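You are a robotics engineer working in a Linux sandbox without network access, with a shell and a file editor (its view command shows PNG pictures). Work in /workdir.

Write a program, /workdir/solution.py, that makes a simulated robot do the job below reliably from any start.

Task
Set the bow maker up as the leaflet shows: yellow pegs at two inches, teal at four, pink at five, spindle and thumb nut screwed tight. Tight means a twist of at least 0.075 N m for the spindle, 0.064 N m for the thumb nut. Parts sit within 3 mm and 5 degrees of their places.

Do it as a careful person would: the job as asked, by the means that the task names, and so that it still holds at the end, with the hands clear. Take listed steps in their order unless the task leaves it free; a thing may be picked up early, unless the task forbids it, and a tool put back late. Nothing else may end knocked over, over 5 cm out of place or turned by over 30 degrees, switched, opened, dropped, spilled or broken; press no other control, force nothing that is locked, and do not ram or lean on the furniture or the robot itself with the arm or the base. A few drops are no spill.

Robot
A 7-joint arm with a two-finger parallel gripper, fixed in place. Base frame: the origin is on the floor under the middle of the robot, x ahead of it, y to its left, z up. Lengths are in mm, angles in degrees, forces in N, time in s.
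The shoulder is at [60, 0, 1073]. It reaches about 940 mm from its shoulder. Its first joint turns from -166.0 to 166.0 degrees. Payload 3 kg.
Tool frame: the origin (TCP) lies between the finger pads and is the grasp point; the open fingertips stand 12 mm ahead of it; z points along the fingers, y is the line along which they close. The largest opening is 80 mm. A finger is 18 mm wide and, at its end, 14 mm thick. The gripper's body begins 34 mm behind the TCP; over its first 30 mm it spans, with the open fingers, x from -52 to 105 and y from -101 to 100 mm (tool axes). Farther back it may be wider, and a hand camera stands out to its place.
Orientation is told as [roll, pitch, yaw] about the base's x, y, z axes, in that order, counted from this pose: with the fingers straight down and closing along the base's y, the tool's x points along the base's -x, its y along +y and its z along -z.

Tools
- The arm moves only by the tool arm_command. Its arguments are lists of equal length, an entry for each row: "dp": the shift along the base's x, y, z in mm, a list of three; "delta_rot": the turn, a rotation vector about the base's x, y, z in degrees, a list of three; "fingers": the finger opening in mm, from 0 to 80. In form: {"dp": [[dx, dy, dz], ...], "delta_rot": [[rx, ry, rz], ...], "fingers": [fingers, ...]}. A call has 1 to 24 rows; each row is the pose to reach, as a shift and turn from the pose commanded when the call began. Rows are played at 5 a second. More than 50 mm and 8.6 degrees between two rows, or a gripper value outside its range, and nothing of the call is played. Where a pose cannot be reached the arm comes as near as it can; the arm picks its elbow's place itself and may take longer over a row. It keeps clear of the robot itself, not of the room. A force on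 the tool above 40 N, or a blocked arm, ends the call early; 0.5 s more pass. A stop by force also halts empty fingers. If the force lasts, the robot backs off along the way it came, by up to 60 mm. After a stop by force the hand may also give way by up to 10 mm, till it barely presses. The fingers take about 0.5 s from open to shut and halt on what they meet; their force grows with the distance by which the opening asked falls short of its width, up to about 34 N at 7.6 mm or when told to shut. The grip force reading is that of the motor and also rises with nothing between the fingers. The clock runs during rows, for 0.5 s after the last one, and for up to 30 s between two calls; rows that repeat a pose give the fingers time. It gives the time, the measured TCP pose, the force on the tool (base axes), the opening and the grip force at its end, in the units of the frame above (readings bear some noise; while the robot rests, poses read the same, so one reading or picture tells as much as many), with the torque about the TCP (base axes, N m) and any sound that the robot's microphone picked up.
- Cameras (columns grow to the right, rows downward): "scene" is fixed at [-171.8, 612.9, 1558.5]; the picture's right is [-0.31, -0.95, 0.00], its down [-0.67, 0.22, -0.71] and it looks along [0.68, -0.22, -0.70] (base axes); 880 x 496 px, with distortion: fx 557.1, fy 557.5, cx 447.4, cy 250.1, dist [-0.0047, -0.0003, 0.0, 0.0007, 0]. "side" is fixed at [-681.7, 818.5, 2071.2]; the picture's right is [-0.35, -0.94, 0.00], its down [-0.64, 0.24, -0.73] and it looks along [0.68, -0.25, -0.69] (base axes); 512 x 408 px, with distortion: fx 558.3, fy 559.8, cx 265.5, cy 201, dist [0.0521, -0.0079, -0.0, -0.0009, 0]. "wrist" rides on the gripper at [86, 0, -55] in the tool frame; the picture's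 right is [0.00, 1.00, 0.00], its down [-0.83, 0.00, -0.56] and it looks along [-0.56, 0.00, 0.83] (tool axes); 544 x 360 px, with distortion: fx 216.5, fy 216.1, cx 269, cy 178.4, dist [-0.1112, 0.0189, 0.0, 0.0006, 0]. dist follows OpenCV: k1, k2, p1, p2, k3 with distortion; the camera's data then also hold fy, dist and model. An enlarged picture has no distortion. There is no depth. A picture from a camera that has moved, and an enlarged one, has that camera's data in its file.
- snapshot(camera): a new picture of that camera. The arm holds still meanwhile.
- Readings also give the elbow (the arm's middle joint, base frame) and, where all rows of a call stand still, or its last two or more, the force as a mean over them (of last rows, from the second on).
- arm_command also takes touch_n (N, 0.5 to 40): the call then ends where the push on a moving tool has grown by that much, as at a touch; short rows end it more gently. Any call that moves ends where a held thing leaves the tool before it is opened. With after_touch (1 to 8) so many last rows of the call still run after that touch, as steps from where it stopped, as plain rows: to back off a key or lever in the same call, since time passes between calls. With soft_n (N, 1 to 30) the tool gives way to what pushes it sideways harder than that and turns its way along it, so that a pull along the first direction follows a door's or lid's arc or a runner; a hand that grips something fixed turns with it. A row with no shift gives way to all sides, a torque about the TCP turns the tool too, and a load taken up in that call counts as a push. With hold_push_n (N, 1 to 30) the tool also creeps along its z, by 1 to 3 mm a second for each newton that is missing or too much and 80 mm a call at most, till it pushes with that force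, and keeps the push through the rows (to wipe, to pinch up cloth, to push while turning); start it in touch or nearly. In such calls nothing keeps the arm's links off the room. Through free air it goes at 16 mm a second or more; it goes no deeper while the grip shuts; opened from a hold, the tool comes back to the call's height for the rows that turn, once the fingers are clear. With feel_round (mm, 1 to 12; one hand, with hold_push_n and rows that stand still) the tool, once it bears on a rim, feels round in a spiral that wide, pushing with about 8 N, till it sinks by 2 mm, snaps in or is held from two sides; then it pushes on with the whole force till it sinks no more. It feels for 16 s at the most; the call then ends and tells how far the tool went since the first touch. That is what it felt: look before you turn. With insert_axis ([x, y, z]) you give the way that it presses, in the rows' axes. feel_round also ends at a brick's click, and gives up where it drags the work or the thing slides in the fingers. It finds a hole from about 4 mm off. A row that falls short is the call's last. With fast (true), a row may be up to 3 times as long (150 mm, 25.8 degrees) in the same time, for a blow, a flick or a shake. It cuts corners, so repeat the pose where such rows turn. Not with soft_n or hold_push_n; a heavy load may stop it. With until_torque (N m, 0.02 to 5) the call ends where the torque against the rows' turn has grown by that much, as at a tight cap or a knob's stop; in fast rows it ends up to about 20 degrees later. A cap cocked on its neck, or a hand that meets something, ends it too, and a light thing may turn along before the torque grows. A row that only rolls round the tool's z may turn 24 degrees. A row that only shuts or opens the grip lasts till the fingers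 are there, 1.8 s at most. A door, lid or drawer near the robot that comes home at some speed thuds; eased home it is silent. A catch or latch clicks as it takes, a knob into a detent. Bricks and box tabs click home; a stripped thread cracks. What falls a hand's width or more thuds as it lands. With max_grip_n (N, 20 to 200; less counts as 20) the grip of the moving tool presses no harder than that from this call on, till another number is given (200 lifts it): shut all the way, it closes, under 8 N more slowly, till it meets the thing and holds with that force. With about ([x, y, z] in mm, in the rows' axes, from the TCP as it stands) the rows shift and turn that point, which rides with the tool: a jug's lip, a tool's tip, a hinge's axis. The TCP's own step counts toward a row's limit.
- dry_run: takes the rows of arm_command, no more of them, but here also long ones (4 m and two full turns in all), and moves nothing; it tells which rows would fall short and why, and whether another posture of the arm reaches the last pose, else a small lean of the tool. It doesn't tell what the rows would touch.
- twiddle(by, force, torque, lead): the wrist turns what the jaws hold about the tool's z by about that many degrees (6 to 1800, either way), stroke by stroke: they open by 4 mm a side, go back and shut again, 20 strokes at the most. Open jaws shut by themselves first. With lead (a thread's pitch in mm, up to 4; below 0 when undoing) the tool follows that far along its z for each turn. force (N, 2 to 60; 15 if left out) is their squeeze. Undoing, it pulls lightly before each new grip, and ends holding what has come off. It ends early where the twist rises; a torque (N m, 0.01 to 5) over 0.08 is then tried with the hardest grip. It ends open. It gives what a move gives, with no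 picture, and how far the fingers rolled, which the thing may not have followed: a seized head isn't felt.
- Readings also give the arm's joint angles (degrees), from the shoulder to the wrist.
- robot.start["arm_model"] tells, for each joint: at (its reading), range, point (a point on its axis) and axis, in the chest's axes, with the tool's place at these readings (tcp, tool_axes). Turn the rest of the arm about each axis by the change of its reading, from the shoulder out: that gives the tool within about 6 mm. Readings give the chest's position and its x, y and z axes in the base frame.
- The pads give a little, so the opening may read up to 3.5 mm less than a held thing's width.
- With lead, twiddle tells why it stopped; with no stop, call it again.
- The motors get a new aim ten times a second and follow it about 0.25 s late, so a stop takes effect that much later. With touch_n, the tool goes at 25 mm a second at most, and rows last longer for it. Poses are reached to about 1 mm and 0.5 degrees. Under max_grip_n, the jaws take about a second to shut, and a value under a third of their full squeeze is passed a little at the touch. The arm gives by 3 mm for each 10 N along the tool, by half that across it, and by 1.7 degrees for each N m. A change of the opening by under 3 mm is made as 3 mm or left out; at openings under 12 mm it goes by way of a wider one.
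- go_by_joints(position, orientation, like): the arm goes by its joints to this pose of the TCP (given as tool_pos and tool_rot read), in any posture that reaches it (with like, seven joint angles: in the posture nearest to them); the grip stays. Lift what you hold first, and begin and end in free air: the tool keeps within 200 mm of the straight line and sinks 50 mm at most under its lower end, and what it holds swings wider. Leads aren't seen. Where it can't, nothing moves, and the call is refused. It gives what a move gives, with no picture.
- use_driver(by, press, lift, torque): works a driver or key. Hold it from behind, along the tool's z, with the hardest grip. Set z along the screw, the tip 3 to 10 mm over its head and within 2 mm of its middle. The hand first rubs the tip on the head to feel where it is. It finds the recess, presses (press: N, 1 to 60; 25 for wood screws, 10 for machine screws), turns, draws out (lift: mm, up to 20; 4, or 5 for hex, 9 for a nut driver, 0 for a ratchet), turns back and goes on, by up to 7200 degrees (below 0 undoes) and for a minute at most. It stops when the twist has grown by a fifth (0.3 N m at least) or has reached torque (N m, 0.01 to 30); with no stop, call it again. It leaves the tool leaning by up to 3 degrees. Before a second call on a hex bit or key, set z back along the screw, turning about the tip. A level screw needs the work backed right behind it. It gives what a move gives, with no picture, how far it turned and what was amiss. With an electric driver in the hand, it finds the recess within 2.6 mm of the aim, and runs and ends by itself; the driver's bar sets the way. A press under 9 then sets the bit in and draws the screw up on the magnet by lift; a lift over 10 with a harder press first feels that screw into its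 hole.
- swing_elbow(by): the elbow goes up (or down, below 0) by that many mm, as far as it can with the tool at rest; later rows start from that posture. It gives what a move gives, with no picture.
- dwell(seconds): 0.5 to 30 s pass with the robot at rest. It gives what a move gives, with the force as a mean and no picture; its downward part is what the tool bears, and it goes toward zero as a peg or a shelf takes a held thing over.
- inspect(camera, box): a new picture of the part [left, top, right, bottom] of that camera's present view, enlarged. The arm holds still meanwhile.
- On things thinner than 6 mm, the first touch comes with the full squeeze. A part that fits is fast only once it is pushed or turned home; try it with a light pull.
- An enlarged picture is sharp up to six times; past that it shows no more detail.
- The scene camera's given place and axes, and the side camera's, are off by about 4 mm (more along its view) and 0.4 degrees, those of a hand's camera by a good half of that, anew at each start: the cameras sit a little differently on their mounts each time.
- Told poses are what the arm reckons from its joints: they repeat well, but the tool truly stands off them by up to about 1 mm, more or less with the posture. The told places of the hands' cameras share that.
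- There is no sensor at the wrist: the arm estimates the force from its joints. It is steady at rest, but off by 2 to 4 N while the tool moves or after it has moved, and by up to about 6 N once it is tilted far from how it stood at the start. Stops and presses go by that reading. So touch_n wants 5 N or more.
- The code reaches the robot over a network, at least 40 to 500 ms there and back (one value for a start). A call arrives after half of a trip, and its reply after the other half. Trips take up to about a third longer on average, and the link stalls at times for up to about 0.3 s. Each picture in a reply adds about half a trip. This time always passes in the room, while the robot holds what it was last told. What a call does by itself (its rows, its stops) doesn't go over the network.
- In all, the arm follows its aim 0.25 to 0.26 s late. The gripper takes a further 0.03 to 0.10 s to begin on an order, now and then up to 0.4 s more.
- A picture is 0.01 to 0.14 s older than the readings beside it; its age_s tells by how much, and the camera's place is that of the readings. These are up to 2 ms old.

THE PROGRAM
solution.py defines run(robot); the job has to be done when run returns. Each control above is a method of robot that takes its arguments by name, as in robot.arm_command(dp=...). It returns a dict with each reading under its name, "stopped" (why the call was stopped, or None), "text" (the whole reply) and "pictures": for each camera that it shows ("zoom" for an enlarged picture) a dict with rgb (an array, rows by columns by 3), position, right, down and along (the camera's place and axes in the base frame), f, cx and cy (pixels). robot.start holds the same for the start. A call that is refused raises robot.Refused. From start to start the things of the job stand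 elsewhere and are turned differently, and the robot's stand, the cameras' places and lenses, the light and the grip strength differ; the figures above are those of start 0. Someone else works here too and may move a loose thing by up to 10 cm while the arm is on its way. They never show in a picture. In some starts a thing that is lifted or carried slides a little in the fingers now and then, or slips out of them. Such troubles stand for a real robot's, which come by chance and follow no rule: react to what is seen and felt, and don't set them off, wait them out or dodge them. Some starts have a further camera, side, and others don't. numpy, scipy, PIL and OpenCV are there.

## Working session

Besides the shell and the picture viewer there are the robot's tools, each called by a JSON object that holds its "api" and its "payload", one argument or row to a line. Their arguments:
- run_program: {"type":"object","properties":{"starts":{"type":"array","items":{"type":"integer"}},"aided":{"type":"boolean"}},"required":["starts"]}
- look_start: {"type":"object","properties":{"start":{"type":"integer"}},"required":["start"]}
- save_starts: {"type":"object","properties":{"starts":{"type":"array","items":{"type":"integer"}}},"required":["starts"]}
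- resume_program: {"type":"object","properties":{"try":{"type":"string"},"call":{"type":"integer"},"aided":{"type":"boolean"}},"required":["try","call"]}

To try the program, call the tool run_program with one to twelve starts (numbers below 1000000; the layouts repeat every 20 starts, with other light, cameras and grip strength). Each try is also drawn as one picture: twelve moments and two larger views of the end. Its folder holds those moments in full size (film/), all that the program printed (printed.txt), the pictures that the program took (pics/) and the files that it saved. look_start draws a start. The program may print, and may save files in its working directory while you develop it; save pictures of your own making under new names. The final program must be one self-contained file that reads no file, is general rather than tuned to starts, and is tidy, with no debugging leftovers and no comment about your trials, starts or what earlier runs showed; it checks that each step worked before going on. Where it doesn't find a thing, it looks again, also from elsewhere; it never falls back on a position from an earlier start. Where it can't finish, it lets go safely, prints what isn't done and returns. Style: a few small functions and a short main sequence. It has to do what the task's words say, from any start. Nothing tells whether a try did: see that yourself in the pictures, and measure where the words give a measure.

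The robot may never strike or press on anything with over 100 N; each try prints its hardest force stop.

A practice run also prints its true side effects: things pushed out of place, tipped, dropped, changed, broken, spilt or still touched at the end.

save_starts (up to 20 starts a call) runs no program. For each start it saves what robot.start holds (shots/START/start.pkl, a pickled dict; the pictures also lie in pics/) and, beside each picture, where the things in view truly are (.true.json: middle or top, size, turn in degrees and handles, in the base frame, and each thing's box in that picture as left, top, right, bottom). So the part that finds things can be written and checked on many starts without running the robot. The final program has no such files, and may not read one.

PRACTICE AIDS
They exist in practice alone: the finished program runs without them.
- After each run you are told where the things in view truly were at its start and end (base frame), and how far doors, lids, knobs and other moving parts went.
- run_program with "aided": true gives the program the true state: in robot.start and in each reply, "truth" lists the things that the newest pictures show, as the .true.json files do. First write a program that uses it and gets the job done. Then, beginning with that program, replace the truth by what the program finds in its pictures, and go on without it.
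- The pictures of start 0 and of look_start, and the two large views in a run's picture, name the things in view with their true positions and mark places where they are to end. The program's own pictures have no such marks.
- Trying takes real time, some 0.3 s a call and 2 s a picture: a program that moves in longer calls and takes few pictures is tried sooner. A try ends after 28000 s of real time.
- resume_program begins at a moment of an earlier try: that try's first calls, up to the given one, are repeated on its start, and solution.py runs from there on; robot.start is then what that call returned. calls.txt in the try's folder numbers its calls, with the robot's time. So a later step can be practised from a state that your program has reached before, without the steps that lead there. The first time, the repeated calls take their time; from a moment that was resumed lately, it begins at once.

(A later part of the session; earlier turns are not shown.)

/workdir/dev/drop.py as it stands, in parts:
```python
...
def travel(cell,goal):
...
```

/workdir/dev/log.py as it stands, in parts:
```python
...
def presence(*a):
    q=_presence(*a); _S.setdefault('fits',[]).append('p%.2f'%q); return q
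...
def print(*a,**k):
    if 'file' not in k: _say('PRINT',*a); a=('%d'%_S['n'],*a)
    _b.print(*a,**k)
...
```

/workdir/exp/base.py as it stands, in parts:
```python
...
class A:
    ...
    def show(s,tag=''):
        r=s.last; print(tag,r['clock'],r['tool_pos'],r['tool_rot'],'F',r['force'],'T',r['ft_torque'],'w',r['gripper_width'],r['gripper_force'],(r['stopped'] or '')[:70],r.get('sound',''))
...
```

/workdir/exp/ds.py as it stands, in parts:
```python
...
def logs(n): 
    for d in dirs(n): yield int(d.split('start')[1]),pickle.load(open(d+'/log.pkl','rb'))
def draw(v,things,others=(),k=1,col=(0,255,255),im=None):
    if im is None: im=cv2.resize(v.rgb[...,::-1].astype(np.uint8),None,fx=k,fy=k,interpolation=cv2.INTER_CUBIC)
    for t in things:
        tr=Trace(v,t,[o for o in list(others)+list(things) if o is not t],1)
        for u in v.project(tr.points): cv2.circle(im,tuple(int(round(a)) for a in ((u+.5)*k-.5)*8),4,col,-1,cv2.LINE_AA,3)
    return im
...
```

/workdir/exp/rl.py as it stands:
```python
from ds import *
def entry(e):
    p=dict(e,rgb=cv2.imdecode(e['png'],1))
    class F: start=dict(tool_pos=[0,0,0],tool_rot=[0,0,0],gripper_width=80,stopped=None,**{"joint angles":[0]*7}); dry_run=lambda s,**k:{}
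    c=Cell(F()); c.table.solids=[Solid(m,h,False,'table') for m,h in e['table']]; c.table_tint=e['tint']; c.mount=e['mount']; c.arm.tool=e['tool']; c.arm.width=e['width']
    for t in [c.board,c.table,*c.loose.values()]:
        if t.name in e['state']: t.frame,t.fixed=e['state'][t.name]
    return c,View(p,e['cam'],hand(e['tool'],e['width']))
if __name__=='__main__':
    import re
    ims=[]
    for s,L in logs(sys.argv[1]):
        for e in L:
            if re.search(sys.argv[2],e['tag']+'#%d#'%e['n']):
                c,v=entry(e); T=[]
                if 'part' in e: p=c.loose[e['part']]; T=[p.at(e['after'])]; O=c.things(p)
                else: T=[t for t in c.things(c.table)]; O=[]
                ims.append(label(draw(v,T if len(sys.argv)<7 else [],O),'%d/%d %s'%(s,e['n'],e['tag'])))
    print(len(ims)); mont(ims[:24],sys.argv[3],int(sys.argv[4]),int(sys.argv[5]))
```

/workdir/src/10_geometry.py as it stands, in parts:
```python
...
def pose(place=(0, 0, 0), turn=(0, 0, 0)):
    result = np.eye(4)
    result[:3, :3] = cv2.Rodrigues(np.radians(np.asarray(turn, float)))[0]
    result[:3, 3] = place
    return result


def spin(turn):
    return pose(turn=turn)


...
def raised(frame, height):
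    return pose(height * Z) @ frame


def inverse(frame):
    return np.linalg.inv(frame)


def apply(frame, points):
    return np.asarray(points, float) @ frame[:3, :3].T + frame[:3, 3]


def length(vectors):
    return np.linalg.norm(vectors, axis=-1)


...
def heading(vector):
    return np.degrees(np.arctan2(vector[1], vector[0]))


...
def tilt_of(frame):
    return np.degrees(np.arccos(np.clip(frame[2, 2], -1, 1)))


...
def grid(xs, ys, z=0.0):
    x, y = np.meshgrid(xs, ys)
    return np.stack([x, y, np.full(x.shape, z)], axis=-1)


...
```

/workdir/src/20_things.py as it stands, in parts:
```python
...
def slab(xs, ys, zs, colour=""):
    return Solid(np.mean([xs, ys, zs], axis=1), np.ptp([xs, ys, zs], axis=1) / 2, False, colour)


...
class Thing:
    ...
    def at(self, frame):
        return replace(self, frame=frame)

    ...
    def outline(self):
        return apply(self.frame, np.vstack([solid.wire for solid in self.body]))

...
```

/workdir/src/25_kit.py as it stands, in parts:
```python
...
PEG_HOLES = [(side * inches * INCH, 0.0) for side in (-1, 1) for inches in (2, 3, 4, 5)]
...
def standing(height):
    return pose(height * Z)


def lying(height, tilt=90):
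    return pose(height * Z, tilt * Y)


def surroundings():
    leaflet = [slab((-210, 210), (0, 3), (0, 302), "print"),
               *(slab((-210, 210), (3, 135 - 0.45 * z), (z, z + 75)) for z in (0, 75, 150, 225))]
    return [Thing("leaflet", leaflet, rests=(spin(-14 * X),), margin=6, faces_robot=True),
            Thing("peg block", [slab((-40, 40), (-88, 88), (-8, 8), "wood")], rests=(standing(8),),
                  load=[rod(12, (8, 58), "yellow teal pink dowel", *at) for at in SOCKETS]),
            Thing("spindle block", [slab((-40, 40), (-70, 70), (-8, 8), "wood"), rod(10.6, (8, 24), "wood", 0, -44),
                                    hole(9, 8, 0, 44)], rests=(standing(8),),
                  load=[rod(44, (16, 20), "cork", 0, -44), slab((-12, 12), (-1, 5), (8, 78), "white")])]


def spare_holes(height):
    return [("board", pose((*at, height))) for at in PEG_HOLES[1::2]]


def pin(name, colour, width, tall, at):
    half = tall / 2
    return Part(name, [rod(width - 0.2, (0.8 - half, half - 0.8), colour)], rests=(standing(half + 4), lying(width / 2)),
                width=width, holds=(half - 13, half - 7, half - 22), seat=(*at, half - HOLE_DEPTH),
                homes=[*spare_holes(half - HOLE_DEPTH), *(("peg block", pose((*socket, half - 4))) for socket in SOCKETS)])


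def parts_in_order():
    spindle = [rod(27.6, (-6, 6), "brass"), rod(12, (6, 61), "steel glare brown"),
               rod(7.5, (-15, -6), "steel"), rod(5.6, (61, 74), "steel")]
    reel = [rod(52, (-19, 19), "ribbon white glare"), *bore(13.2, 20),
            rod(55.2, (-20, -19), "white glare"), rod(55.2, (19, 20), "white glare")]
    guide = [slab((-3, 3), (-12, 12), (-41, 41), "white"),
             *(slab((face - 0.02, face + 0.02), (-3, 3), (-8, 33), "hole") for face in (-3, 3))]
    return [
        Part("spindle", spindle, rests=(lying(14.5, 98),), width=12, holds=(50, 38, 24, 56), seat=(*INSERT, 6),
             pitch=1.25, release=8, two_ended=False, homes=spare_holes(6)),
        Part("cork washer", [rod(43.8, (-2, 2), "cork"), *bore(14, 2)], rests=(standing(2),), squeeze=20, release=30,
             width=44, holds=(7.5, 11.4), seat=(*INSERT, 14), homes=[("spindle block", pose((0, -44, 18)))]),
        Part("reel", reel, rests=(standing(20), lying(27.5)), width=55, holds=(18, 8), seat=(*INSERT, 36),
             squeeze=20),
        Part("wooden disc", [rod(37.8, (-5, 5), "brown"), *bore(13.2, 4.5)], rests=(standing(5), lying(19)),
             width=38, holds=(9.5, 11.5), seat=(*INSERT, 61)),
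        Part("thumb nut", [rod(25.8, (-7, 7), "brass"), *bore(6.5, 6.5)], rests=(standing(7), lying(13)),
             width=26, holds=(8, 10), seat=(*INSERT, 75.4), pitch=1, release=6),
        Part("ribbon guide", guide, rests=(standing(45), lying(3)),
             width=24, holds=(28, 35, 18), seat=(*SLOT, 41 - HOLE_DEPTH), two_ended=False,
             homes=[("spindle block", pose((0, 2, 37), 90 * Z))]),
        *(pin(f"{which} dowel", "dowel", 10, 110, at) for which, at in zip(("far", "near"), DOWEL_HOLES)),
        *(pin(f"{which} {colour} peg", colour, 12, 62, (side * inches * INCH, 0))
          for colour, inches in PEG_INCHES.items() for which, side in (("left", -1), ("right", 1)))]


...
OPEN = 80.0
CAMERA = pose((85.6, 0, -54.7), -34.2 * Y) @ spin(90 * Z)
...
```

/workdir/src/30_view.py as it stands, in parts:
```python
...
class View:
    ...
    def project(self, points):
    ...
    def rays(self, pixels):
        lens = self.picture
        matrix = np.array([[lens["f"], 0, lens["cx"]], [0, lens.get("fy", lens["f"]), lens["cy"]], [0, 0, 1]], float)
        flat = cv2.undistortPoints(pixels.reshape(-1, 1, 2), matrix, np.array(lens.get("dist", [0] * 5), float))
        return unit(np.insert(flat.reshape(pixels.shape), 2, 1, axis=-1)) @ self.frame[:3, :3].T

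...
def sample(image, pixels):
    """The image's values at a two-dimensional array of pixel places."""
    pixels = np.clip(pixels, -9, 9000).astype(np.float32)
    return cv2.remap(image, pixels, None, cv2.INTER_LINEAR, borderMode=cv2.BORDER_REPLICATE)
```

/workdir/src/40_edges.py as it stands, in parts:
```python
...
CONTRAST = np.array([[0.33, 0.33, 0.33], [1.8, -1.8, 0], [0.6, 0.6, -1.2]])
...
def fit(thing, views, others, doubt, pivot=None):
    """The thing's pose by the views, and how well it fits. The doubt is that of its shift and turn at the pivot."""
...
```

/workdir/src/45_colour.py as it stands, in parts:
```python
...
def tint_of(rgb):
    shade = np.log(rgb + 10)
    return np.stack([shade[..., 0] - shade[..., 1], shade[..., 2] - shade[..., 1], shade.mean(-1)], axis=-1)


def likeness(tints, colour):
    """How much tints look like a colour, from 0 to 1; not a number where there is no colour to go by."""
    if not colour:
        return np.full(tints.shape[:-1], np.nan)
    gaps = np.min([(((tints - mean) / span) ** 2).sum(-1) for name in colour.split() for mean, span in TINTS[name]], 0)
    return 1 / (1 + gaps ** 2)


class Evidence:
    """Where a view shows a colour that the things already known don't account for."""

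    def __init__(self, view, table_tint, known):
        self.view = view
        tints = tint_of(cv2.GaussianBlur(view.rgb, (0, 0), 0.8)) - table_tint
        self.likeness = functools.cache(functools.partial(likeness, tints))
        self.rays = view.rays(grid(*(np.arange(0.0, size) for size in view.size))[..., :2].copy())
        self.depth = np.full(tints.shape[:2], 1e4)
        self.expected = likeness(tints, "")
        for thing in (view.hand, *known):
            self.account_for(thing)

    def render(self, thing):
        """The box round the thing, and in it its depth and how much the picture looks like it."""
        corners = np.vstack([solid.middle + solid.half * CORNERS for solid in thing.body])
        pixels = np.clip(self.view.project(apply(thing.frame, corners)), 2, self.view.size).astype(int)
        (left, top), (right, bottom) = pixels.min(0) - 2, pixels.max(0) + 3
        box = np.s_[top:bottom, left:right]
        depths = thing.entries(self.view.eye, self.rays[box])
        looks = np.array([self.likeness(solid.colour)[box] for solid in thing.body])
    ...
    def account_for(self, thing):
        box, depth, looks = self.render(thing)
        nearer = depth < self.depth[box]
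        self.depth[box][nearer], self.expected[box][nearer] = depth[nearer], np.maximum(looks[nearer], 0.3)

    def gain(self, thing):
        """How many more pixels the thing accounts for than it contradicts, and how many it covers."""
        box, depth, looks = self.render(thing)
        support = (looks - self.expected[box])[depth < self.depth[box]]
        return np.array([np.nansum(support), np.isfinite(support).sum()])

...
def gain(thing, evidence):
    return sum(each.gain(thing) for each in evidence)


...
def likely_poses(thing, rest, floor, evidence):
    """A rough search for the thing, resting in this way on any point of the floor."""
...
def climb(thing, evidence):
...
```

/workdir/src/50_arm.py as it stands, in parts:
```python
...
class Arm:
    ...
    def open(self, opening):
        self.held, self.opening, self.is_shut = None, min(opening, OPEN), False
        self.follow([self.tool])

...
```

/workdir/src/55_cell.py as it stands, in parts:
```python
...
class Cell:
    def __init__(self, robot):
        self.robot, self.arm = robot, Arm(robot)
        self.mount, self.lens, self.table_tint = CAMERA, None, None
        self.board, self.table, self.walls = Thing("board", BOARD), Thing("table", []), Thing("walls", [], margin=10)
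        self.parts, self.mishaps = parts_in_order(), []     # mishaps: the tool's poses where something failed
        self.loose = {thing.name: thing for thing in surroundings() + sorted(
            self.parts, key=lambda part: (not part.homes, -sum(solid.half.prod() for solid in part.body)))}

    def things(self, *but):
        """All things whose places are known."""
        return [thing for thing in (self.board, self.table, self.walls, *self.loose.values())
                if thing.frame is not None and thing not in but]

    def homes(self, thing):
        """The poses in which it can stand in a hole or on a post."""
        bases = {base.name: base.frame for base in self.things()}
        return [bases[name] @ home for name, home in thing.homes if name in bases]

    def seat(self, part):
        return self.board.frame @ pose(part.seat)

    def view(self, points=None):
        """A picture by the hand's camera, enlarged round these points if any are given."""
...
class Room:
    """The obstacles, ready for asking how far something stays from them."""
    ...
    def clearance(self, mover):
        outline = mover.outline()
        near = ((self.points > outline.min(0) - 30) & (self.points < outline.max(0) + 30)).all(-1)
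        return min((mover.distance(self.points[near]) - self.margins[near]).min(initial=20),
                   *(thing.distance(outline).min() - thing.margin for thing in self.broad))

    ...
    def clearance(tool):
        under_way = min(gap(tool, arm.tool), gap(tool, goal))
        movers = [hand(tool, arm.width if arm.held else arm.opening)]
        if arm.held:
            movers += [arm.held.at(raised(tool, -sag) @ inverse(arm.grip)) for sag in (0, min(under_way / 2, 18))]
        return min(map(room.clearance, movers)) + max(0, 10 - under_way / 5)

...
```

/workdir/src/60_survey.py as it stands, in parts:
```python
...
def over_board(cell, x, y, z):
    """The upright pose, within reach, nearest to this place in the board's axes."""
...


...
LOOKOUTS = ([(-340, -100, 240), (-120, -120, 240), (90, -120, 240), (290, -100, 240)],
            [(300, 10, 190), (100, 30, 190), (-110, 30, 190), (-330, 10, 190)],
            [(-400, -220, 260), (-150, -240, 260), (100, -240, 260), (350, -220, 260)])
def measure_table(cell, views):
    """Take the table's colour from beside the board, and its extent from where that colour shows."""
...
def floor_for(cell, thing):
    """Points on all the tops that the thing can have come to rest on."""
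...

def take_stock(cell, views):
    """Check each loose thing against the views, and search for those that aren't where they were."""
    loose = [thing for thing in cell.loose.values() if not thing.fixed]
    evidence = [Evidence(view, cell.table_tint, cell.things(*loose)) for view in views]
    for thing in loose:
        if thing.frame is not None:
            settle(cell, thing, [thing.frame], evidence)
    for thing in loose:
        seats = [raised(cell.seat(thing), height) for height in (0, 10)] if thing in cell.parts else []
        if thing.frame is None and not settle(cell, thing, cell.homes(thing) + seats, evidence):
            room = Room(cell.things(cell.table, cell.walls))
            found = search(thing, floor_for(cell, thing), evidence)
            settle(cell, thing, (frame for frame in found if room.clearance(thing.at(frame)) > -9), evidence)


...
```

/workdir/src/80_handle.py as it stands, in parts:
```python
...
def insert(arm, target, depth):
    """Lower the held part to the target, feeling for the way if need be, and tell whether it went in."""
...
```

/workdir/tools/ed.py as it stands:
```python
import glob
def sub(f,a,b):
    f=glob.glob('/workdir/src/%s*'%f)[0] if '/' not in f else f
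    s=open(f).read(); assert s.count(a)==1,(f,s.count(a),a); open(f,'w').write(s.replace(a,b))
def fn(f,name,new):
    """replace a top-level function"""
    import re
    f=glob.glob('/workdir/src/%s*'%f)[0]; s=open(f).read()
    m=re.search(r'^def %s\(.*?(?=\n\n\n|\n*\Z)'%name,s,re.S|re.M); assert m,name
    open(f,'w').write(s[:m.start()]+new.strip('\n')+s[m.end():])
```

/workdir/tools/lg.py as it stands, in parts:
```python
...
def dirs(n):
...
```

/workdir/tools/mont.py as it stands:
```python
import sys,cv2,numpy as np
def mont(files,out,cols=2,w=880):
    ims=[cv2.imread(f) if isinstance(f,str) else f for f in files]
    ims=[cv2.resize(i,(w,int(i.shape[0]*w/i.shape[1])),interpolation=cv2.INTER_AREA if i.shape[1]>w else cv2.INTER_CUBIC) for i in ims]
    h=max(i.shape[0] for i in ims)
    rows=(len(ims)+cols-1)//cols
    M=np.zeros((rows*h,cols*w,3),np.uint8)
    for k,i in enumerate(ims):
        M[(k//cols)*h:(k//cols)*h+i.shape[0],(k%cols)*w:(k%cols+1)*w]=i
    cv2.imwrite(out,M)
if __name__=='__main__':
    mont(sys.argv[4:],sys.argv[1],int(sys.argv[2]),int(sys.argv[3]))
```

```bash
cd /workdir && cd exp && cat ds.py | head -60; cat > c1.py <<'P'
from rl import *
ims=[]
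for a in sys.argv[2:]:
  r,n=a.split('/')
  for s,L in logs(r):
    S=[e for e in L if e['tag']=='survey']; B=S[:4]; E=[e for e in S if e['n']==int(n)]
    for b,e in list(zip(B,E))[1:3]:
        c,v=entry(e); c0,v0=entry(b)
        ev=Evidence(v,c.table_tint,c0.things())
        old=sample(v0.rgb,v0.project(v.eye+ev.rays*ev.depth[...,None]))
        d=length((np.log(cv2.GaussianBlur(v.rgb,(0,0),1)+10)-np.log(cv2.GaussianBlur(old,(0,0),1)+10))@CONTRAST.T)
        print(np.percentile(d,[50,90,99]))
        ims+=[v.rgb[...,::-1].astype(np.uint8),cv2.applyColorMap(np.clip(d*600,0,255).astype(np.uint8),cv2.COLORMAP_JET)]
mont(ims,sys.argv[1],4,480)
P
python3 c1.py ../v/c1.png 22:12/150 22:15/68 22:13/767 22:12/256
```

```text
import sys; sys.path[:0]=['/workdir','/workdir/tools','/workdir/exp']
import glob,pickle,time
for f in sorted(glob.glob('/workdir/src/*.py')): exec(compile(open(f).read(),f,'exec'))
from lg import dirs
from mont import mont
np.set_printoptions(precision=2,suppress=True,linewidth=170)
NOM=np.eye(4); NOM[:3,:3]=np.array([[0,1,0],[-.827,0,-.5622],[-.5622,0,.827]]).T; NOM=pose([85.6,0,-54.7],turn_of(NOM))
def tool(p):
    T=np.eye(4); T[:3,:3]=p['R']; T[:3,3]=p['p']; return T
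def logs(n): 
    for d in dirs(n): yield int(d.split('start')[1]),pickle.load(open(d+'/log.pkl','rb'))
def draw(v,things,others=(),k=1,col=(0,255,255),im=None):
    if im is None: im=cv2.resize(v.rgb[...,::-1].astype(np.uint8),None,fx=k,fy=k,interpolation=cv2.INTER_CUBIC)
    for t in things:
        tr=Trace(v,t,[o for o in list(others)+list(things) if o is not t],1)
        for u in v.project(tr.points): cv2.circle(im,tuple(int(round(a)) for a in ((u+.5)*k-.5)*8),4,col,-1,cv2.LINE_AA,3)
    return im
def label(im,t): cv2.putText(im,t,(4,18),0,.6,(255,255,0),2); return im
def truth_things(L):
    seen={}
    for p in L:
        for t in p.get('truth') or []: seen[t['name'],tuple(t['centre'])]=t
    out=[]; T={t['name']:t for t in seen.values()}
    for t in seen.values():
        n=t['name']; F=pose(t['centre'],t['yaw']*Z)
        if n=='spindle': F=F@spin(t['tilt']*Y)@pose([0,0,-29.5])
        if n=='peg block': F=F@pose([0,0,8])
        if n=='leaflet': F=F@pose([0,-57,-148],-14*X)
        sol={'spindle':SPINDLE,'peg block':PEG_BLOCK,'leaflet':LEAFLET,'cork washer':WASHER,'dotted ribbon reel':REEL,'wooden disc':DISC,'thumb nut':NUT,'ribbon guide':GUIDE,'tall dowel':DOWEL,'loop peg':[rod(12,(-31,31),'peg')]}.get(n)
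        if sol: out.append(Thing(n,sol,F))
    w=np.array(T['cork washer']['centre']); g=np.array(T['ribbon guide']['centre']); d=unit((g-w)*[1,1,0])
    out.append(Thing('spindle block',SPINDLE_BLOCK,pose([*(w+44*d)[:2],756],(heading(d)-90)*Z)))
    return out
def world(s):
    SOL={'spindle':SPINDLE,'peg block':PEG_BLOCK,'leaflet':LEAFLET,'cork washer':WASHER,'dotted ribbon reel':REEL,'wooden disc':DISC,'thumb nut':NUT,'ribbon guide':GUIDE,'tall dowel':DOWEL,'spindle block':SPINDLE_BLOCK,'board':BOARD}
    return [Thing(n,SOL.get(n) or [rod(11.8,(-31,31),c)],F) for n,c,F in pickle.load(open('/workdir/exp/worlds.pkl','rb'))[s]]
_K={t.name:t.solids for t in surroundings()+parts_in_order()}
SPINDLE,PEG_BLOCK,LEAFLET,WASHER,REEL,DISC,NUT,GUIDE,DOWEL,SPINDLE_BLOCK=[_K[n] for n in('spindle','peg block','leaflet','cork washer','reel','wooden disc','thumb nut','ribbon guide','far dowel','spindle block')]
[0.02 0.04 0.22]
[0.02 0.04 0.22]
[0.02 0.07 0.27]
[0.02 0.07 0.33]
[0.02 0.12 0.91]
[0.08 0.16 1.05]
[0.12 0.15 0.4 ]
[0.03 0.06 0.35]
```

View /workdir/v/c1.png

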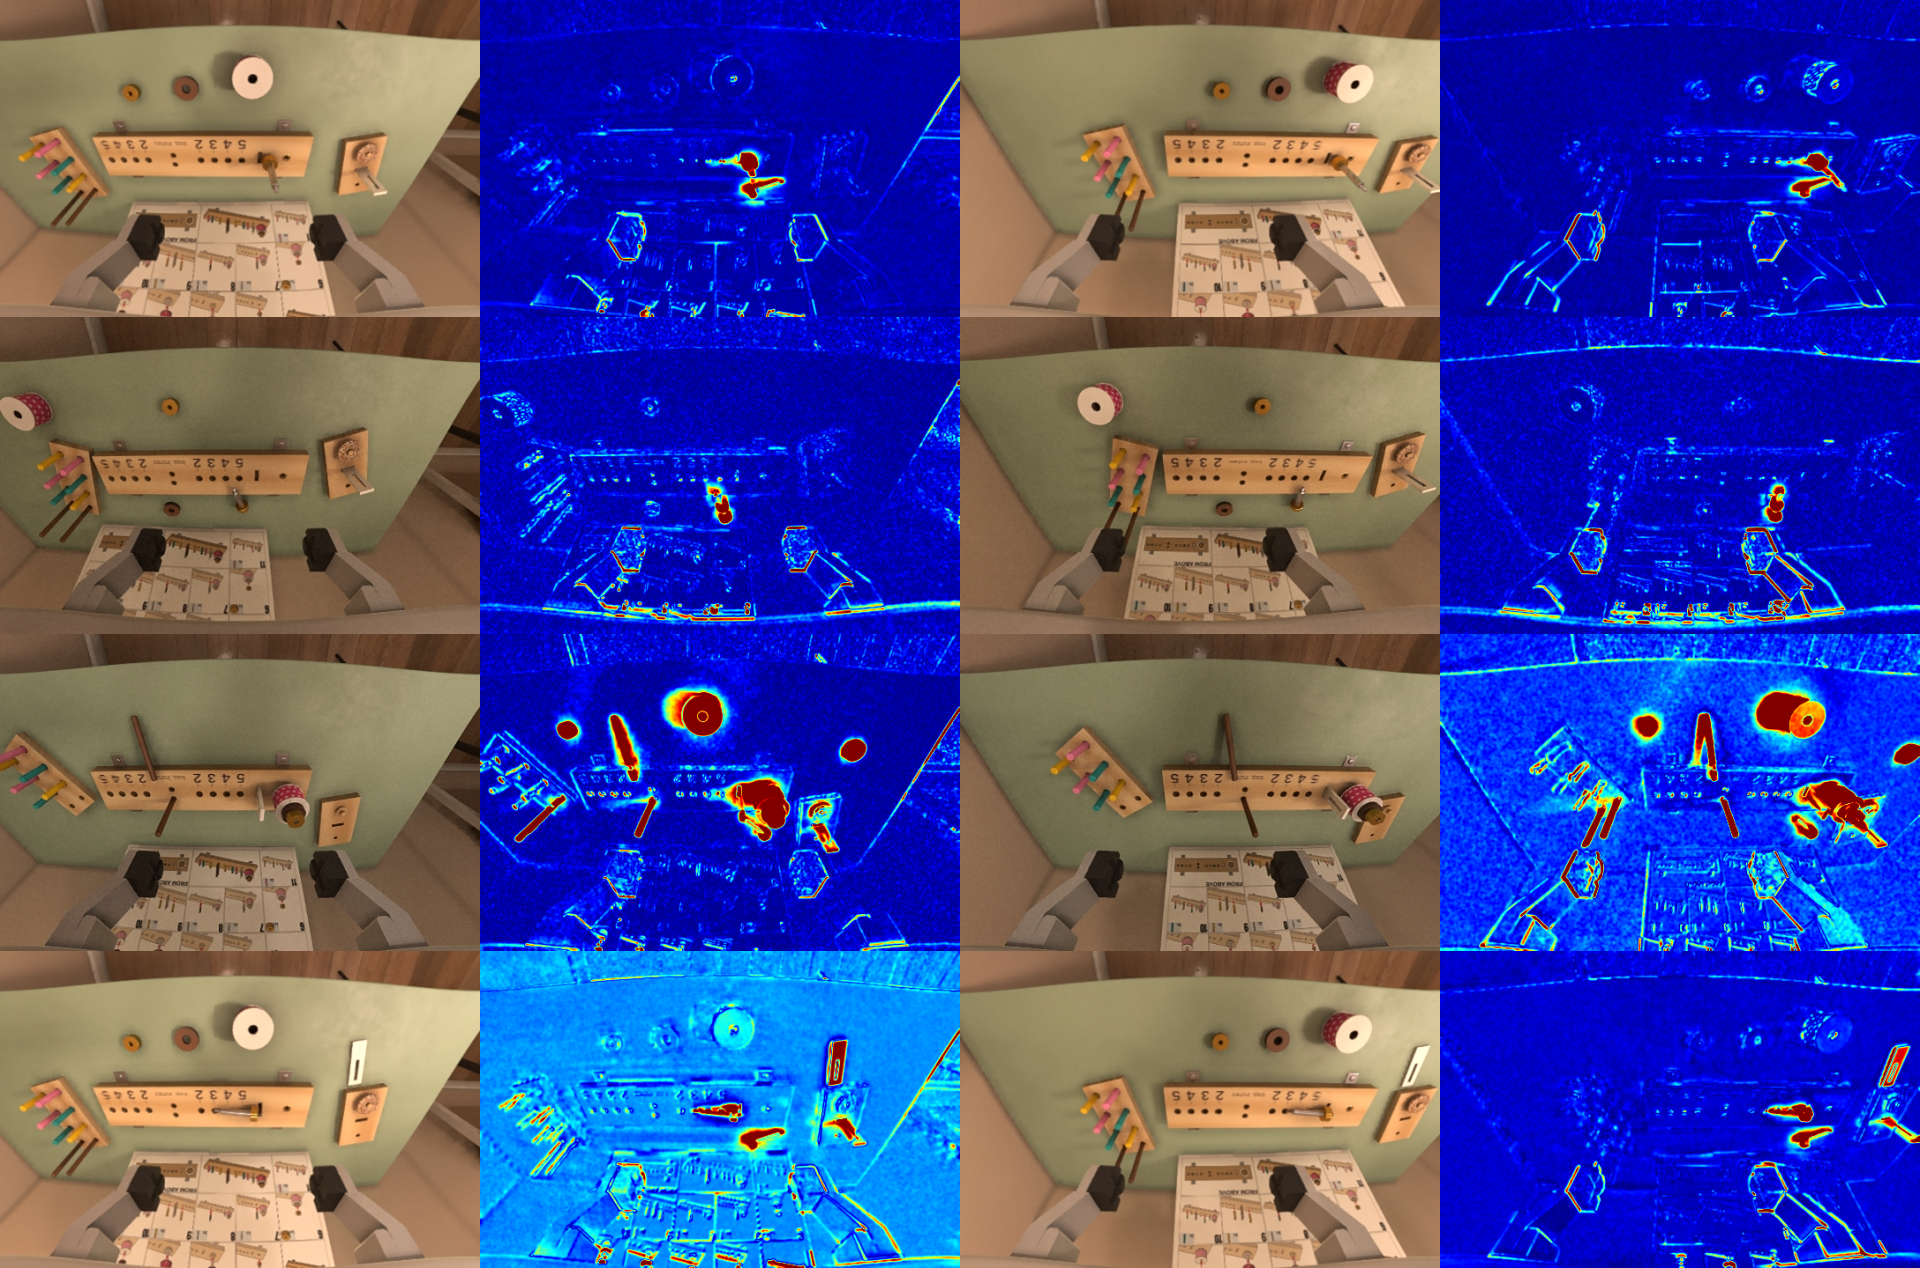

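```bash
cd /workdir && python3 - <<'P'
import sys; sys.path.insert(0,'tools')
from ed import *
sub('45','''    """Where a view shows a colour that the things already known don't account for."""

    def __init__(self, view, table_tint, known):
        self.view = view
        tints = tint_of(cv2.GaussianBlur(view.rgb, (0, 0), 0.8)) - table_tint
        self.likeness = functools.cache(functools.partial(likeness, tints))
        self.rays = view.rays(grid(*(np.arange(0.0, size) for size in view.size))[..., :2].copy())
        self.depth = np.full(tints.shape[:2], 1e4)
        self.expected = likeness(tints, "")
        for thing in (view.hand, *known):
            self.account_for(thing)
''','''    """Where a view shows a colour, or a change, that the things already known don't account for."""

    def __init__(self, view, table_tint, known, earlier=None):
        self.view = view
        self.tints = tint_of(cv2.GaussianBlur(view.rgb, (0, 0), 0.8)) - table_tint
        self.likeness = functools.cache(functools.partial(likeness, self.tints))
        self.rays = view.rays(grid(*(np.arange(0.0, size) for size in view.size))[..., :2].copy())
        self.depth = np.full(self.tints.shape[:2], 1e4)
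        self.expected = likeness(self.tints, "")
        self.old_depth, self.change = self.compare(earlier) if earlier else (0 * self.depth,) * 2
        for thing in (view.hand, *known):
            self.account_for(thing)

    def compare(self, earlier):
        """For each pixel, its depth in an earlier view from the same place, and how much it has changed since."""
        pixels = earlier.view.project(self.view.eye + 300 * self.rays)
        shift = self.tints - sample(earlier.tints, pixels)
        change = length((shift - np.median(shift, axis=(0, 1))) * [2, 1.3, 1])
        return sample(earlier.depth, pixels), np.clip(3 * change - 0.55, -0.3, 0.45)
''')
sub('45','''        nearer = depth < self.depth[box]
        self.depth[box][nearer], self.expected[box][nearer] = depth[nearer], np.maximum(looks[nearer], 0.3)
''','''        nearer, as_before = depth < self.depth[box], abs(depth - self.old_depth[box]) < 4
        expected = np.maximum(looks, 0.3) - as_before * self.change[box]
        self.depth[box][nearer], self.expected[box][nearer] = depth[nearer], expected[nearer]
''')
fn('45','search','''
def search(thing, rests, floor, evidence):
    """For each of these ways to rest, the pose in which the thing accounts for most of what the views show."""
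    thing = replace(thing, solids=[solid for solid in (*thing.body, *thing.load) if solid.colour])
    for rest in rests:
        rough = itertools.islice(likely_poses(thing, rest, floor, evidence), 3)
        found = [climb(thing.at(frame), evidence) for frame in rough]
        if found:
            yield max(found, key=lambda each: gain(each, evidence)[0] * abs(presence(each, evidence))).frame
''')
fn('60','settle','''
def weigh(cell, thing, guesses, evidence, doubt=(2, 2, 0, 0, 0, 2), odds=1.0):
    """Those guesses at the thing's pose that the views bear out, each corrected and with its score."""
    views, others, result = [each.view for each in evidence], cell.things(thing), []
    for guess in guesses:
        vacant = all(length(other.place - guess[:3, 3]) > 5 for other in others)
        if vacant and presence(thing.at(guess), evidence) > -0.1:
            frame, quality = fit(thing.at(guess), views, others, doubt)
            support = presence(thing.at(frame), evidence)
            if quality > max(0.3, 0.5 - 1.5 * support):
                result.append((odds * (support + 0.2) * quality, frame))
    return result


def look_for(cell, thing, evidence):
    """Scored poses of a missing thing: in a hole or on a post, or else on a top or leaning on something."""
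    is_part, floor = isinstance(thing, Part), floor_for(cell, thing)
    room = Room(cell.things(cell.table, cell.walls))

    def found(rests, most_room):
        return [frame for frame in search(thing, rests, floor, evidence)
                if -10 < room.clearance(thing.at(frame)) <= most_room]

    seats = [raised(cell.seat(thing), height) for height in (0, 10) if is_part]
    leaning = [resting(thing, tilt) for tilt in range(15, 90 if thing.two_ended else 180, 15)] if is_part else []
    return (weigh(cell, thing, cell.homes(thing) + seats, evidence)
            or weigh(cell, thing, found(thing.rests, np.inf), evidence)
            + weigh(cell, thing, found(leaning, 7), evidence, doubt=(2, 2, 2, 5, 5, 3), odds=0.85))


def settle(thing, scored, evidence):
    """Put the thing at the best of these poses, if there is any."""
    _, thing.frame = max(scored, key=lambda each: each[0], default=(0, None))
    for each in evidence if scored else []:
        each.account_for(thing)
''')
fn('60','take_stock','''
def take_stock(cell, views, wanted):
    """Check these loose things against the views, and search for those that aren't where they were."""
    known = cell.things(*(thing for thing in cell.loose.values() if not thing.fixed))
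    evidence = [Evidence(view, cell.table_tint, known, cell.first_sight.get(rank)) for rank, view in enumerate(views)]
    for thing in wanted:
        if thing.frame is not None and not thing.fixed:
            settle(thing, weigh(cell, thing, [thing.frame], evidence), evidence)
    for thing in wanted:
        if thing.frame is None:
            settle(thing, look_for(cell, thing, evidence), evidence)
    return evidence
''')
fn('60','survey','''
def look_round(cell, lookouts):
    views = []
    for lookout in lookouts:
        travel(cell, over_board(cell, *lookout))
        if cell.arm.opening < OPEN:
            cell.arm.open(OPEN)
        views.append(cell.view())
    return views


def survey(cell):
    """Look over the table, first for what is in the hand's way, then from more places till every part is found."""
    views = look_round(cell, LOOKOUTS[0])
    measure_table(cell, views)
    take_stock(cell, views, [thing for thing in cell.loose.values() if thing not in cell.parts])
    for lookouts in LOOKOUTS[1:]:
        views += look_round(cell, lookouts)
        measure_table(cell, views)
        evidence = take_stock(cell, views, cell.loose.values())
        if all(thing.frame is not None for thing in cell.loose.values()):
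            cell.first_sight = cell.first_sight or dict(enumerate(evidence))
            break
''')
sub('55','''        self.mount, self.lens, self.table_tint = CAMERA, None, None
''','''        self.mount, self.lens, self.table_tint, self.first_sight = CAMERA, None, None, {}
''')
sub('25','''def surroundings():''','''def resting(thing, tilt):
    """The thing's pose, tilted so far, over the top that it touches."""
    return lying(-thing.at(spin(tilt * Y)).outline()[:, 2].min(), tilt)


def surroundings():''')
sub('25','rests=(standing(half + 4), lying(width / 2))','rests=(standing(half), lying(width / 2))')
sub('25','rests=(lying(14.5, 98),)','rests=(standing(6), lying(14.5, 98))')
sub('25','rests=(standing(45), lying(3))','rests=(standing(41), lying(12) @ spin(90 * Z), lying(3))')
sub('25','guide = [slab((-3, 3), (-12, 12), (-41, 41), "white"),','guide = [slab((-3, 3), (-12, 12), (-41, 41), "white glare"),')
sub('25','''def spare_holes(height):
    return [("board", pose((*at, height))) for at in PEG_HOLES[1::2]]''','''def peg_holes(height):
    return [("board", pose((*at, height))) for at in PEG_HOLES[1::2] + PEG_HOLES[::2]]''')
s=open('src/25_kit.py').read().replace('spare_holes','peg_holes'); open('src/25_kit.py','w').write(s)
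P
cat > exp/c2.py <<'P'
# c2.py RUN[:starts] : replay all surveys of a log with the present code, compare with truth
from rl import *
def truth_of(L,i):
    return L[i]['truth'] or []
def miss(p,T):
    mid=apply(p.frame,[0,0,29.5*(p.name=='spindle')]); xs=[x for x in T if x['name'].split()[-1]==p.name.split()[-1]]
    if not xs: return None
    x=min(xs,key=lambda x:length(mid-x['centre'])); t=tilt_of(p.frame); dt=abs(t-x['tilt'])
    if p.two_ended or p.is_ring: dt=min(dt,abs(180-t-x['tilt']))
    return np.round(mid-x['centre'],1),round(dt,1),x['tilt']
_w=weigh; SC={}
def weigh(c,t,*a,**k):
    r=_w(c,t,*a,**k); SC.setdefault(t.name,[]).append(round(max([x[0] for x in r],default=0),2)); return r
import ds; ds.weigh=weigh
if __name__=='__main__':
  for s,L in logs(sys.argv[1]):
    groups=[]; 
    for i,e in enumerate(L):
        if e['tag']!='survey': continue
        c,v=entry(e); first=length(apply(inverse(c.board.frame),e['tool'][:3,3])-apply(inverse(c.board.frame),over_board(c,*LOOKOUTS[0][0])[:3,3]))<5
        if first: groups.append([])
        groups[-1].append((i,e))
    base={}; last=None
    for g in groups:
        c,_=entry(g[0][1]); V=[entry(e)[1] for i,e in g][:8]; n=g[0][1]['n']
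        lost=[t.name for t in c.loose.values() if t.frame is None]
        if base and (not lost or (len(sys.argv)>2 and str(n) not in sys.argv[2].split(','))): continue
        SC.clear(); t0=time.time(); ev=None; c.first_sight=base; ev=take_stock(c,V,c.loose.values()); first=not base
        base=base or dict(enumerate(ev)); T=[x for i,e in g for x in e['truth'] or []]
        for p in c.parts:
            if p.fixed: continue
            m=None if p.frame is None else miss(p,T)
            if (p.name in lost and not first) or p.frame is None or (m and (length(m[0])>4 or m[1]>5)): print(s,n,len(V),p.name,'NONE' if p.frame is None else m,[float(x) for x in SC.get(p.name,[])],'%.0fs'%(time.time()-t0),flush=True)
P
cd exp; export OMP_NUM_THREADS=1; (timeout 560 python3 c2.py 22:12,14,17 > /tmp/a.txt 2>&1 &  timeout 560 python3 c2.py 22:13,15,19 > /tmp/b.txt 2>&1; wait); cat /tmp/a.txt /tmp/b.txt | sed 's/array//; s/np.float64//'
```

```text
12 94 4 spindle (([-1.2, -1.3,  0.2]), (0.0), 98) [0.0, 0.38, 0.3] 17s
12 150 8 spindle (([ 1.2, -0.1, -9.7]), (0.0), 0) [0.0, 0.11, 0.0] 29s
12 205 4 ribbon guide (([-0.9, -0.2, -0.2]), (1.0), 1) [0.41] 4s
12 311 4 far dowel (([ 0.1, -0.1, -0.2]), (1.0), 1) [0.62] 4s
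12 361 4 near dowel (([ 0.8, -0.2, -0.2]), (1.0), 1) [0.0, 0.59, 0.53] 9s
12 468 4 right yellow peg (([ 0.9, -0. , -0.2]), (0.0), 90) [0.0, 0.73, 0.0] 6s
12 549 4 left teal peg (([ 1. , -0.1, -0.2]), (0.0), 0) [0.0, 0.68, 0.52] 10s
12 630 4 right teal peg (([-0.1,  0.9, -0.2]), (0.0), 90) [0.0, 0.66, 0.38] 6s
12 719 4 left pink peg NONE [0.0, 0.0, 0.0] 5s
12 813 4 right pink peg (([-0.2, -0.4, -0.2]), (0.0), 0) [0.76] 3s
14 117 4 spindle (([-1.4, -0.4, -0.4]), (0.0), 98) [0.0, 0.4, 0.28] 15s
14 228 4 ribbon guide (([-1.1,  0.1, -0.8]), (0.0), 0) [0.38] 4s
14 379 4 right yellow peg (([-2.6,  0.4, -0.8]), (13.0), 13) [0.23] 4s
14 419 8 right yellow peg NONE [0.0, 0.0, 0.0] 10s
14 476 4 left teal peg (([-0.6, -0.2, -0.8]), (0.0), 90) [0.0, 0.75, 0.39] 6s
14 598 4 right teal peg (([-1.1, -0. , -0.8]), (0.0), 90) [0.0, 0.82, 0.4] 5s
17 69 4 spindle (([ 0.5, -3. ,  3.1]), (7.0), 105) [0.0, 0.33, 0.26] 15s
17 113 4 spindle (([ 0.5, -0.6,  0.1]), (0.0), 98) [0.0, 0.4, 0.0] 15s
17 242 4 cork washer (([ -26.4,   25.3, -131.3]), (0.0), 0) [0.0, 0.68, 0.37] 7s
17 338 4 wooden disc (([-0.5, -1.6, -0.3]), (0.0), 0) [0.0, 0.49, 0.0] 7s
17 399 4 thumb nut (([ 0.4, -1.2, -0.3]), (0.0), 0) [0.0, 0.77, 0.61] 6s
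17 477 4 ribbon guide (([-0. ,  0.1, -7.3]), (6.0), 6) [0.36] 3s
17 557 4 near dowel (([ 0. , -0.5, -0.3]), (0.0), 0) [0.62] 3s
17 627 4 right yellow peg (([-0.3, -0.8, -0.3]), (0.0), 0) [0.0, 0.76, 0.63] 6s
17 721 4 right teal peg (([ -0.6,  -1.2, -16.3]), (0.0), 0) [0.71] 3s
17 786 4 left pink peg (([-0.6, -0.7, -0.3]), (0.0), 0) [0.0, 0.62, 0.52] 6s
17 872 4 right pink peg (([ 0.2, -0.9, -0.3]), (0.0), 90) [0.0, 0.64, 0.48] 6s
13 70 4 spindle (([-0.6,  0.1, -0.4]), (0.0), 98) [0.0, 0.5, 0.4] 16s
13 202 4 reel (([-0.6,  0.1, -0.8]), (0.0), 0) [0.0, 0.43, 0.0] 14s
13 269 4 wooden disc (([-0.3,  0.4, -0.8]), (0.0), 180) [0.0, 0.79, 0.0] 6s
13 330 4 thumb nut (([-1.1,  0.1, -0.8]), (0.0), 90) [0.0, 0.52, 0.43] 6s
13 573 4 ribbon guide (([-2.2, -1.2,  1.2]), (6.0), 96) [0.0, 0.74, 0.73] 13s
13 685 4 far dowel (([ 0. , -1.2, -0.8]), (0.0), 0) [0.0, 0.79, 0.24] 8s
13 767 8 near dowel (([-1.3, -0.2, -0.3]), (0.3), 104) [0.0, 0.0, 0.36] 15s
13 906 4 left yellow peg (([-0.7, -0.7, -0.8]), (0.0), 0) [0.54] 3s
13 972 4 right yellow peg (([-5.1, -2.5, -9.5]), (0.7), 27) [0.0, 0.35, 0.57] 6s
13 1040 4 left teal peg (([-1. ,  0. , -0.8]), (0.0), 90) [0.0, 0.76, 0.48] 6s
13 1203 4 left pink peg (([-0.6, -0.5, -0.8]), (0.0), 90) [0.0, 0.68, 0.3] 6s
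13 1286 8 right pink peg (([-0.9,  0.8,  0.5]), (0.2), 123) [0.0, 0.0, 0.49] 12s
15 68 8 spindle (([-0.2, -0.1, -0.3]), (0.5), 72) [0.0, 0.0, 0.25] 26s
15 153 4 far dowel (([-0.1, -0.1, -1. ]), (0.0), 0) [0.0, 0.7, 0.0] 7s
15 212 4 near dowel (([-0.4,  0.5, -1. ]), (1.0), 1) [0.0, 0.7, 0.58] 8s
15 310 4 right yellow peg (([-1.3,  0.1, -1. ]), (0.0), 90) [0.0, 0.76, 0.32] 6s
15 401 4 left teal peg (([-0.2, -0.8, -1. ]), (0.0), 90) [0.0, 0.59, 0.33] 5s
15 569 4 right pink peg (([-1.6,  1.1,  0.7]), (3.1), 84) [0.0, 0.64, 0.7] 6s
19 107 4 spindle NONE [0.0, 0.0, 0.0] 27s
19 142 4 spindle (([ 0. , -1.7,  0.2]), (0.0), 98) [0.0, 0.31, 0.22] 14s
19 243 4 cork washer (([-0.3, -0.8,  0.4]), (0.7), 11) [0.0, 0.47, 0.7] 6s
19 310 4 reel (([ 0.1,  0.5, -0.2]), (0.0), 0) [0.0, 0.4, 0.0] 12s
19 377 4 wooden disc (([-0.2, -0.4, -0.2]), (0.0), 0) [0.0, 0.76, 0.0] 6s
19 437 4 thumb nut (([-0.8, -0.1, -0.2]), (0.0), 0) [0.0, 0.71, 0.0] 5s
19 472 4 thumb nut (([-0.1, -0.2, -0.2]), (0.0), 0) [0.0, 0.71, 0.56] 5s
19 574 4 far dowel (([-0.2, -1. , -0.2]), (0.0), 0) [0.0, 0.72, 0.0] 7s
19 767 4 left teal peg (([ 0.4, -0. , -0.2]), (0.0), 0) [0.0, 0.82, 0.68] 5s
19 853 4 right teal peg (([-0.2,  0.1, -0.2]), (0.0), 0) [0.0, 0.82, 0.66] 5s
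19 916 4 left pink peg (([-0.5,  0.4, -0.2]), (0.0), 90) [0.0, 0.49, 0.23] 5s
```

```bash
cd /workdir && python3 - <<'P'
import sys; sys.path.insert(0,'tools')
from ed import *
sub('25','rests=(standing(6), lying(14.5, 98))','rests=(standing(15), standing(6), lying(14.5, 98))')
fn('60','look_for','''
def look_for(cell, thing, evidence):
    """Scored poses of a missing thing: in a hole or on a post, on a top, or leaning on something."""
    floor, room = floor_for(cell, thing), Room(cell.things(cell.table, cell.walls))

    def found(rests, most_room=np.inf):
        return [frame for frame in search(thing, rests, floor, evidence)
                if -10 < room.clearance(thing.at(frame)) < most_room]

    if not isinstance(thing, Part):
        return weigh(cell, thing, found(thing.rests), evidence)
    homes = [*cell.homes(thing), cell.seat(thing)]
    at_home = weigh(cell, thing, homes, evidence, odds=1.05)
    if at_home and not cell.first_sight:
        return at_home
    askew = found([resting(thing, tilt) for tilt in range(15, 90 if thing.two_ended else 180, 15)], most_room=7)
    askew += [raised(home, height) for home in homes for height in (3, 11, 19)]
    return [*at_home, *weigh(cell, thing, found(thing.rests), evidence),
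            *weigh(cell, thing, askew, evidence, doubt=(2, 2, 3, 6, 6, 3), odds=0.85)]
''')
P
cd exp; cat > c3.py <<'P'
from c2 import *
import ds
r,n,name=sys.argv[1].split('/')
for s,L in logs(r):
    S=[e for e in L if e['tag']=='survey']; c,_=entry(S[0]); base=dict(enumerate(take_stock(c,[entry(e)[1] for e in S if e['n']<=S[0]['n']+14][-8:],c.loose.values())))
    E=[e for e in S if e['n']==int(n)]; c,_=entry(E[0]); c.first_sight=base; V=[entry(e)[1] for e in E]
    _f=ds.fit; _p=ds.presence
    def w(c,t,G,ev,doubt=(2,2,0,0,0,2),odds=1):
        if t.name==name:
            for g in G:
                p=presence(t.at(g),ev)
                if p>-0.2:
                    f,q=fit(t.at(g),V,c.things(t),doubt); print(g[:3,3],round(tilt_of(g)),round(heading(g[:3,2])),'p %.2f -> q %.2f p %.2f'%(p,q,presence(t.at(f),ev)),f[:3,3],round(tilt_of(f)))
        return weigh(c,t,G,ev,doubt,odds)
    ds.weigh=w; take_stock(c,V,c.loose.values())
    print([(x['centre'],x['tilt'],x['yaw']) for x in E[0]['truth'] if x['name'].split()[-1]==name.split()[-1]]); print({t.name:t.place for t in c.things() if t.name in E[0]['state'] and length(t.place-E[0]['state'][t.name][0][:3,3])>2})
    mont([draw(v,c.things(c.table),k=2) for v in V],'../v/c3.png',2,900)
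P
python3 c3.py 22:19/107/spindle
```

```text
[334.65 346.46 754.8 ] 0 0 p 0.37 -> q 0.14 p 0.36 [335.03 344.93 754.8 ] 0
[335.91 345.17 745.8 ] 0 0 p 0.42 -> q 0.16 p 0.42 [336.4  343.46 745.8 ] 0
[355.89 327.6  754.3 ] 98 122 p 0.34 -> q 0.16 p 0.32 [357.52 327.21 754.3 ] 98
[([324.0, 390.0, 750.0], 98, -14.0)]
{'reel': array([349.01, 348.11, 759.8 ])}
```

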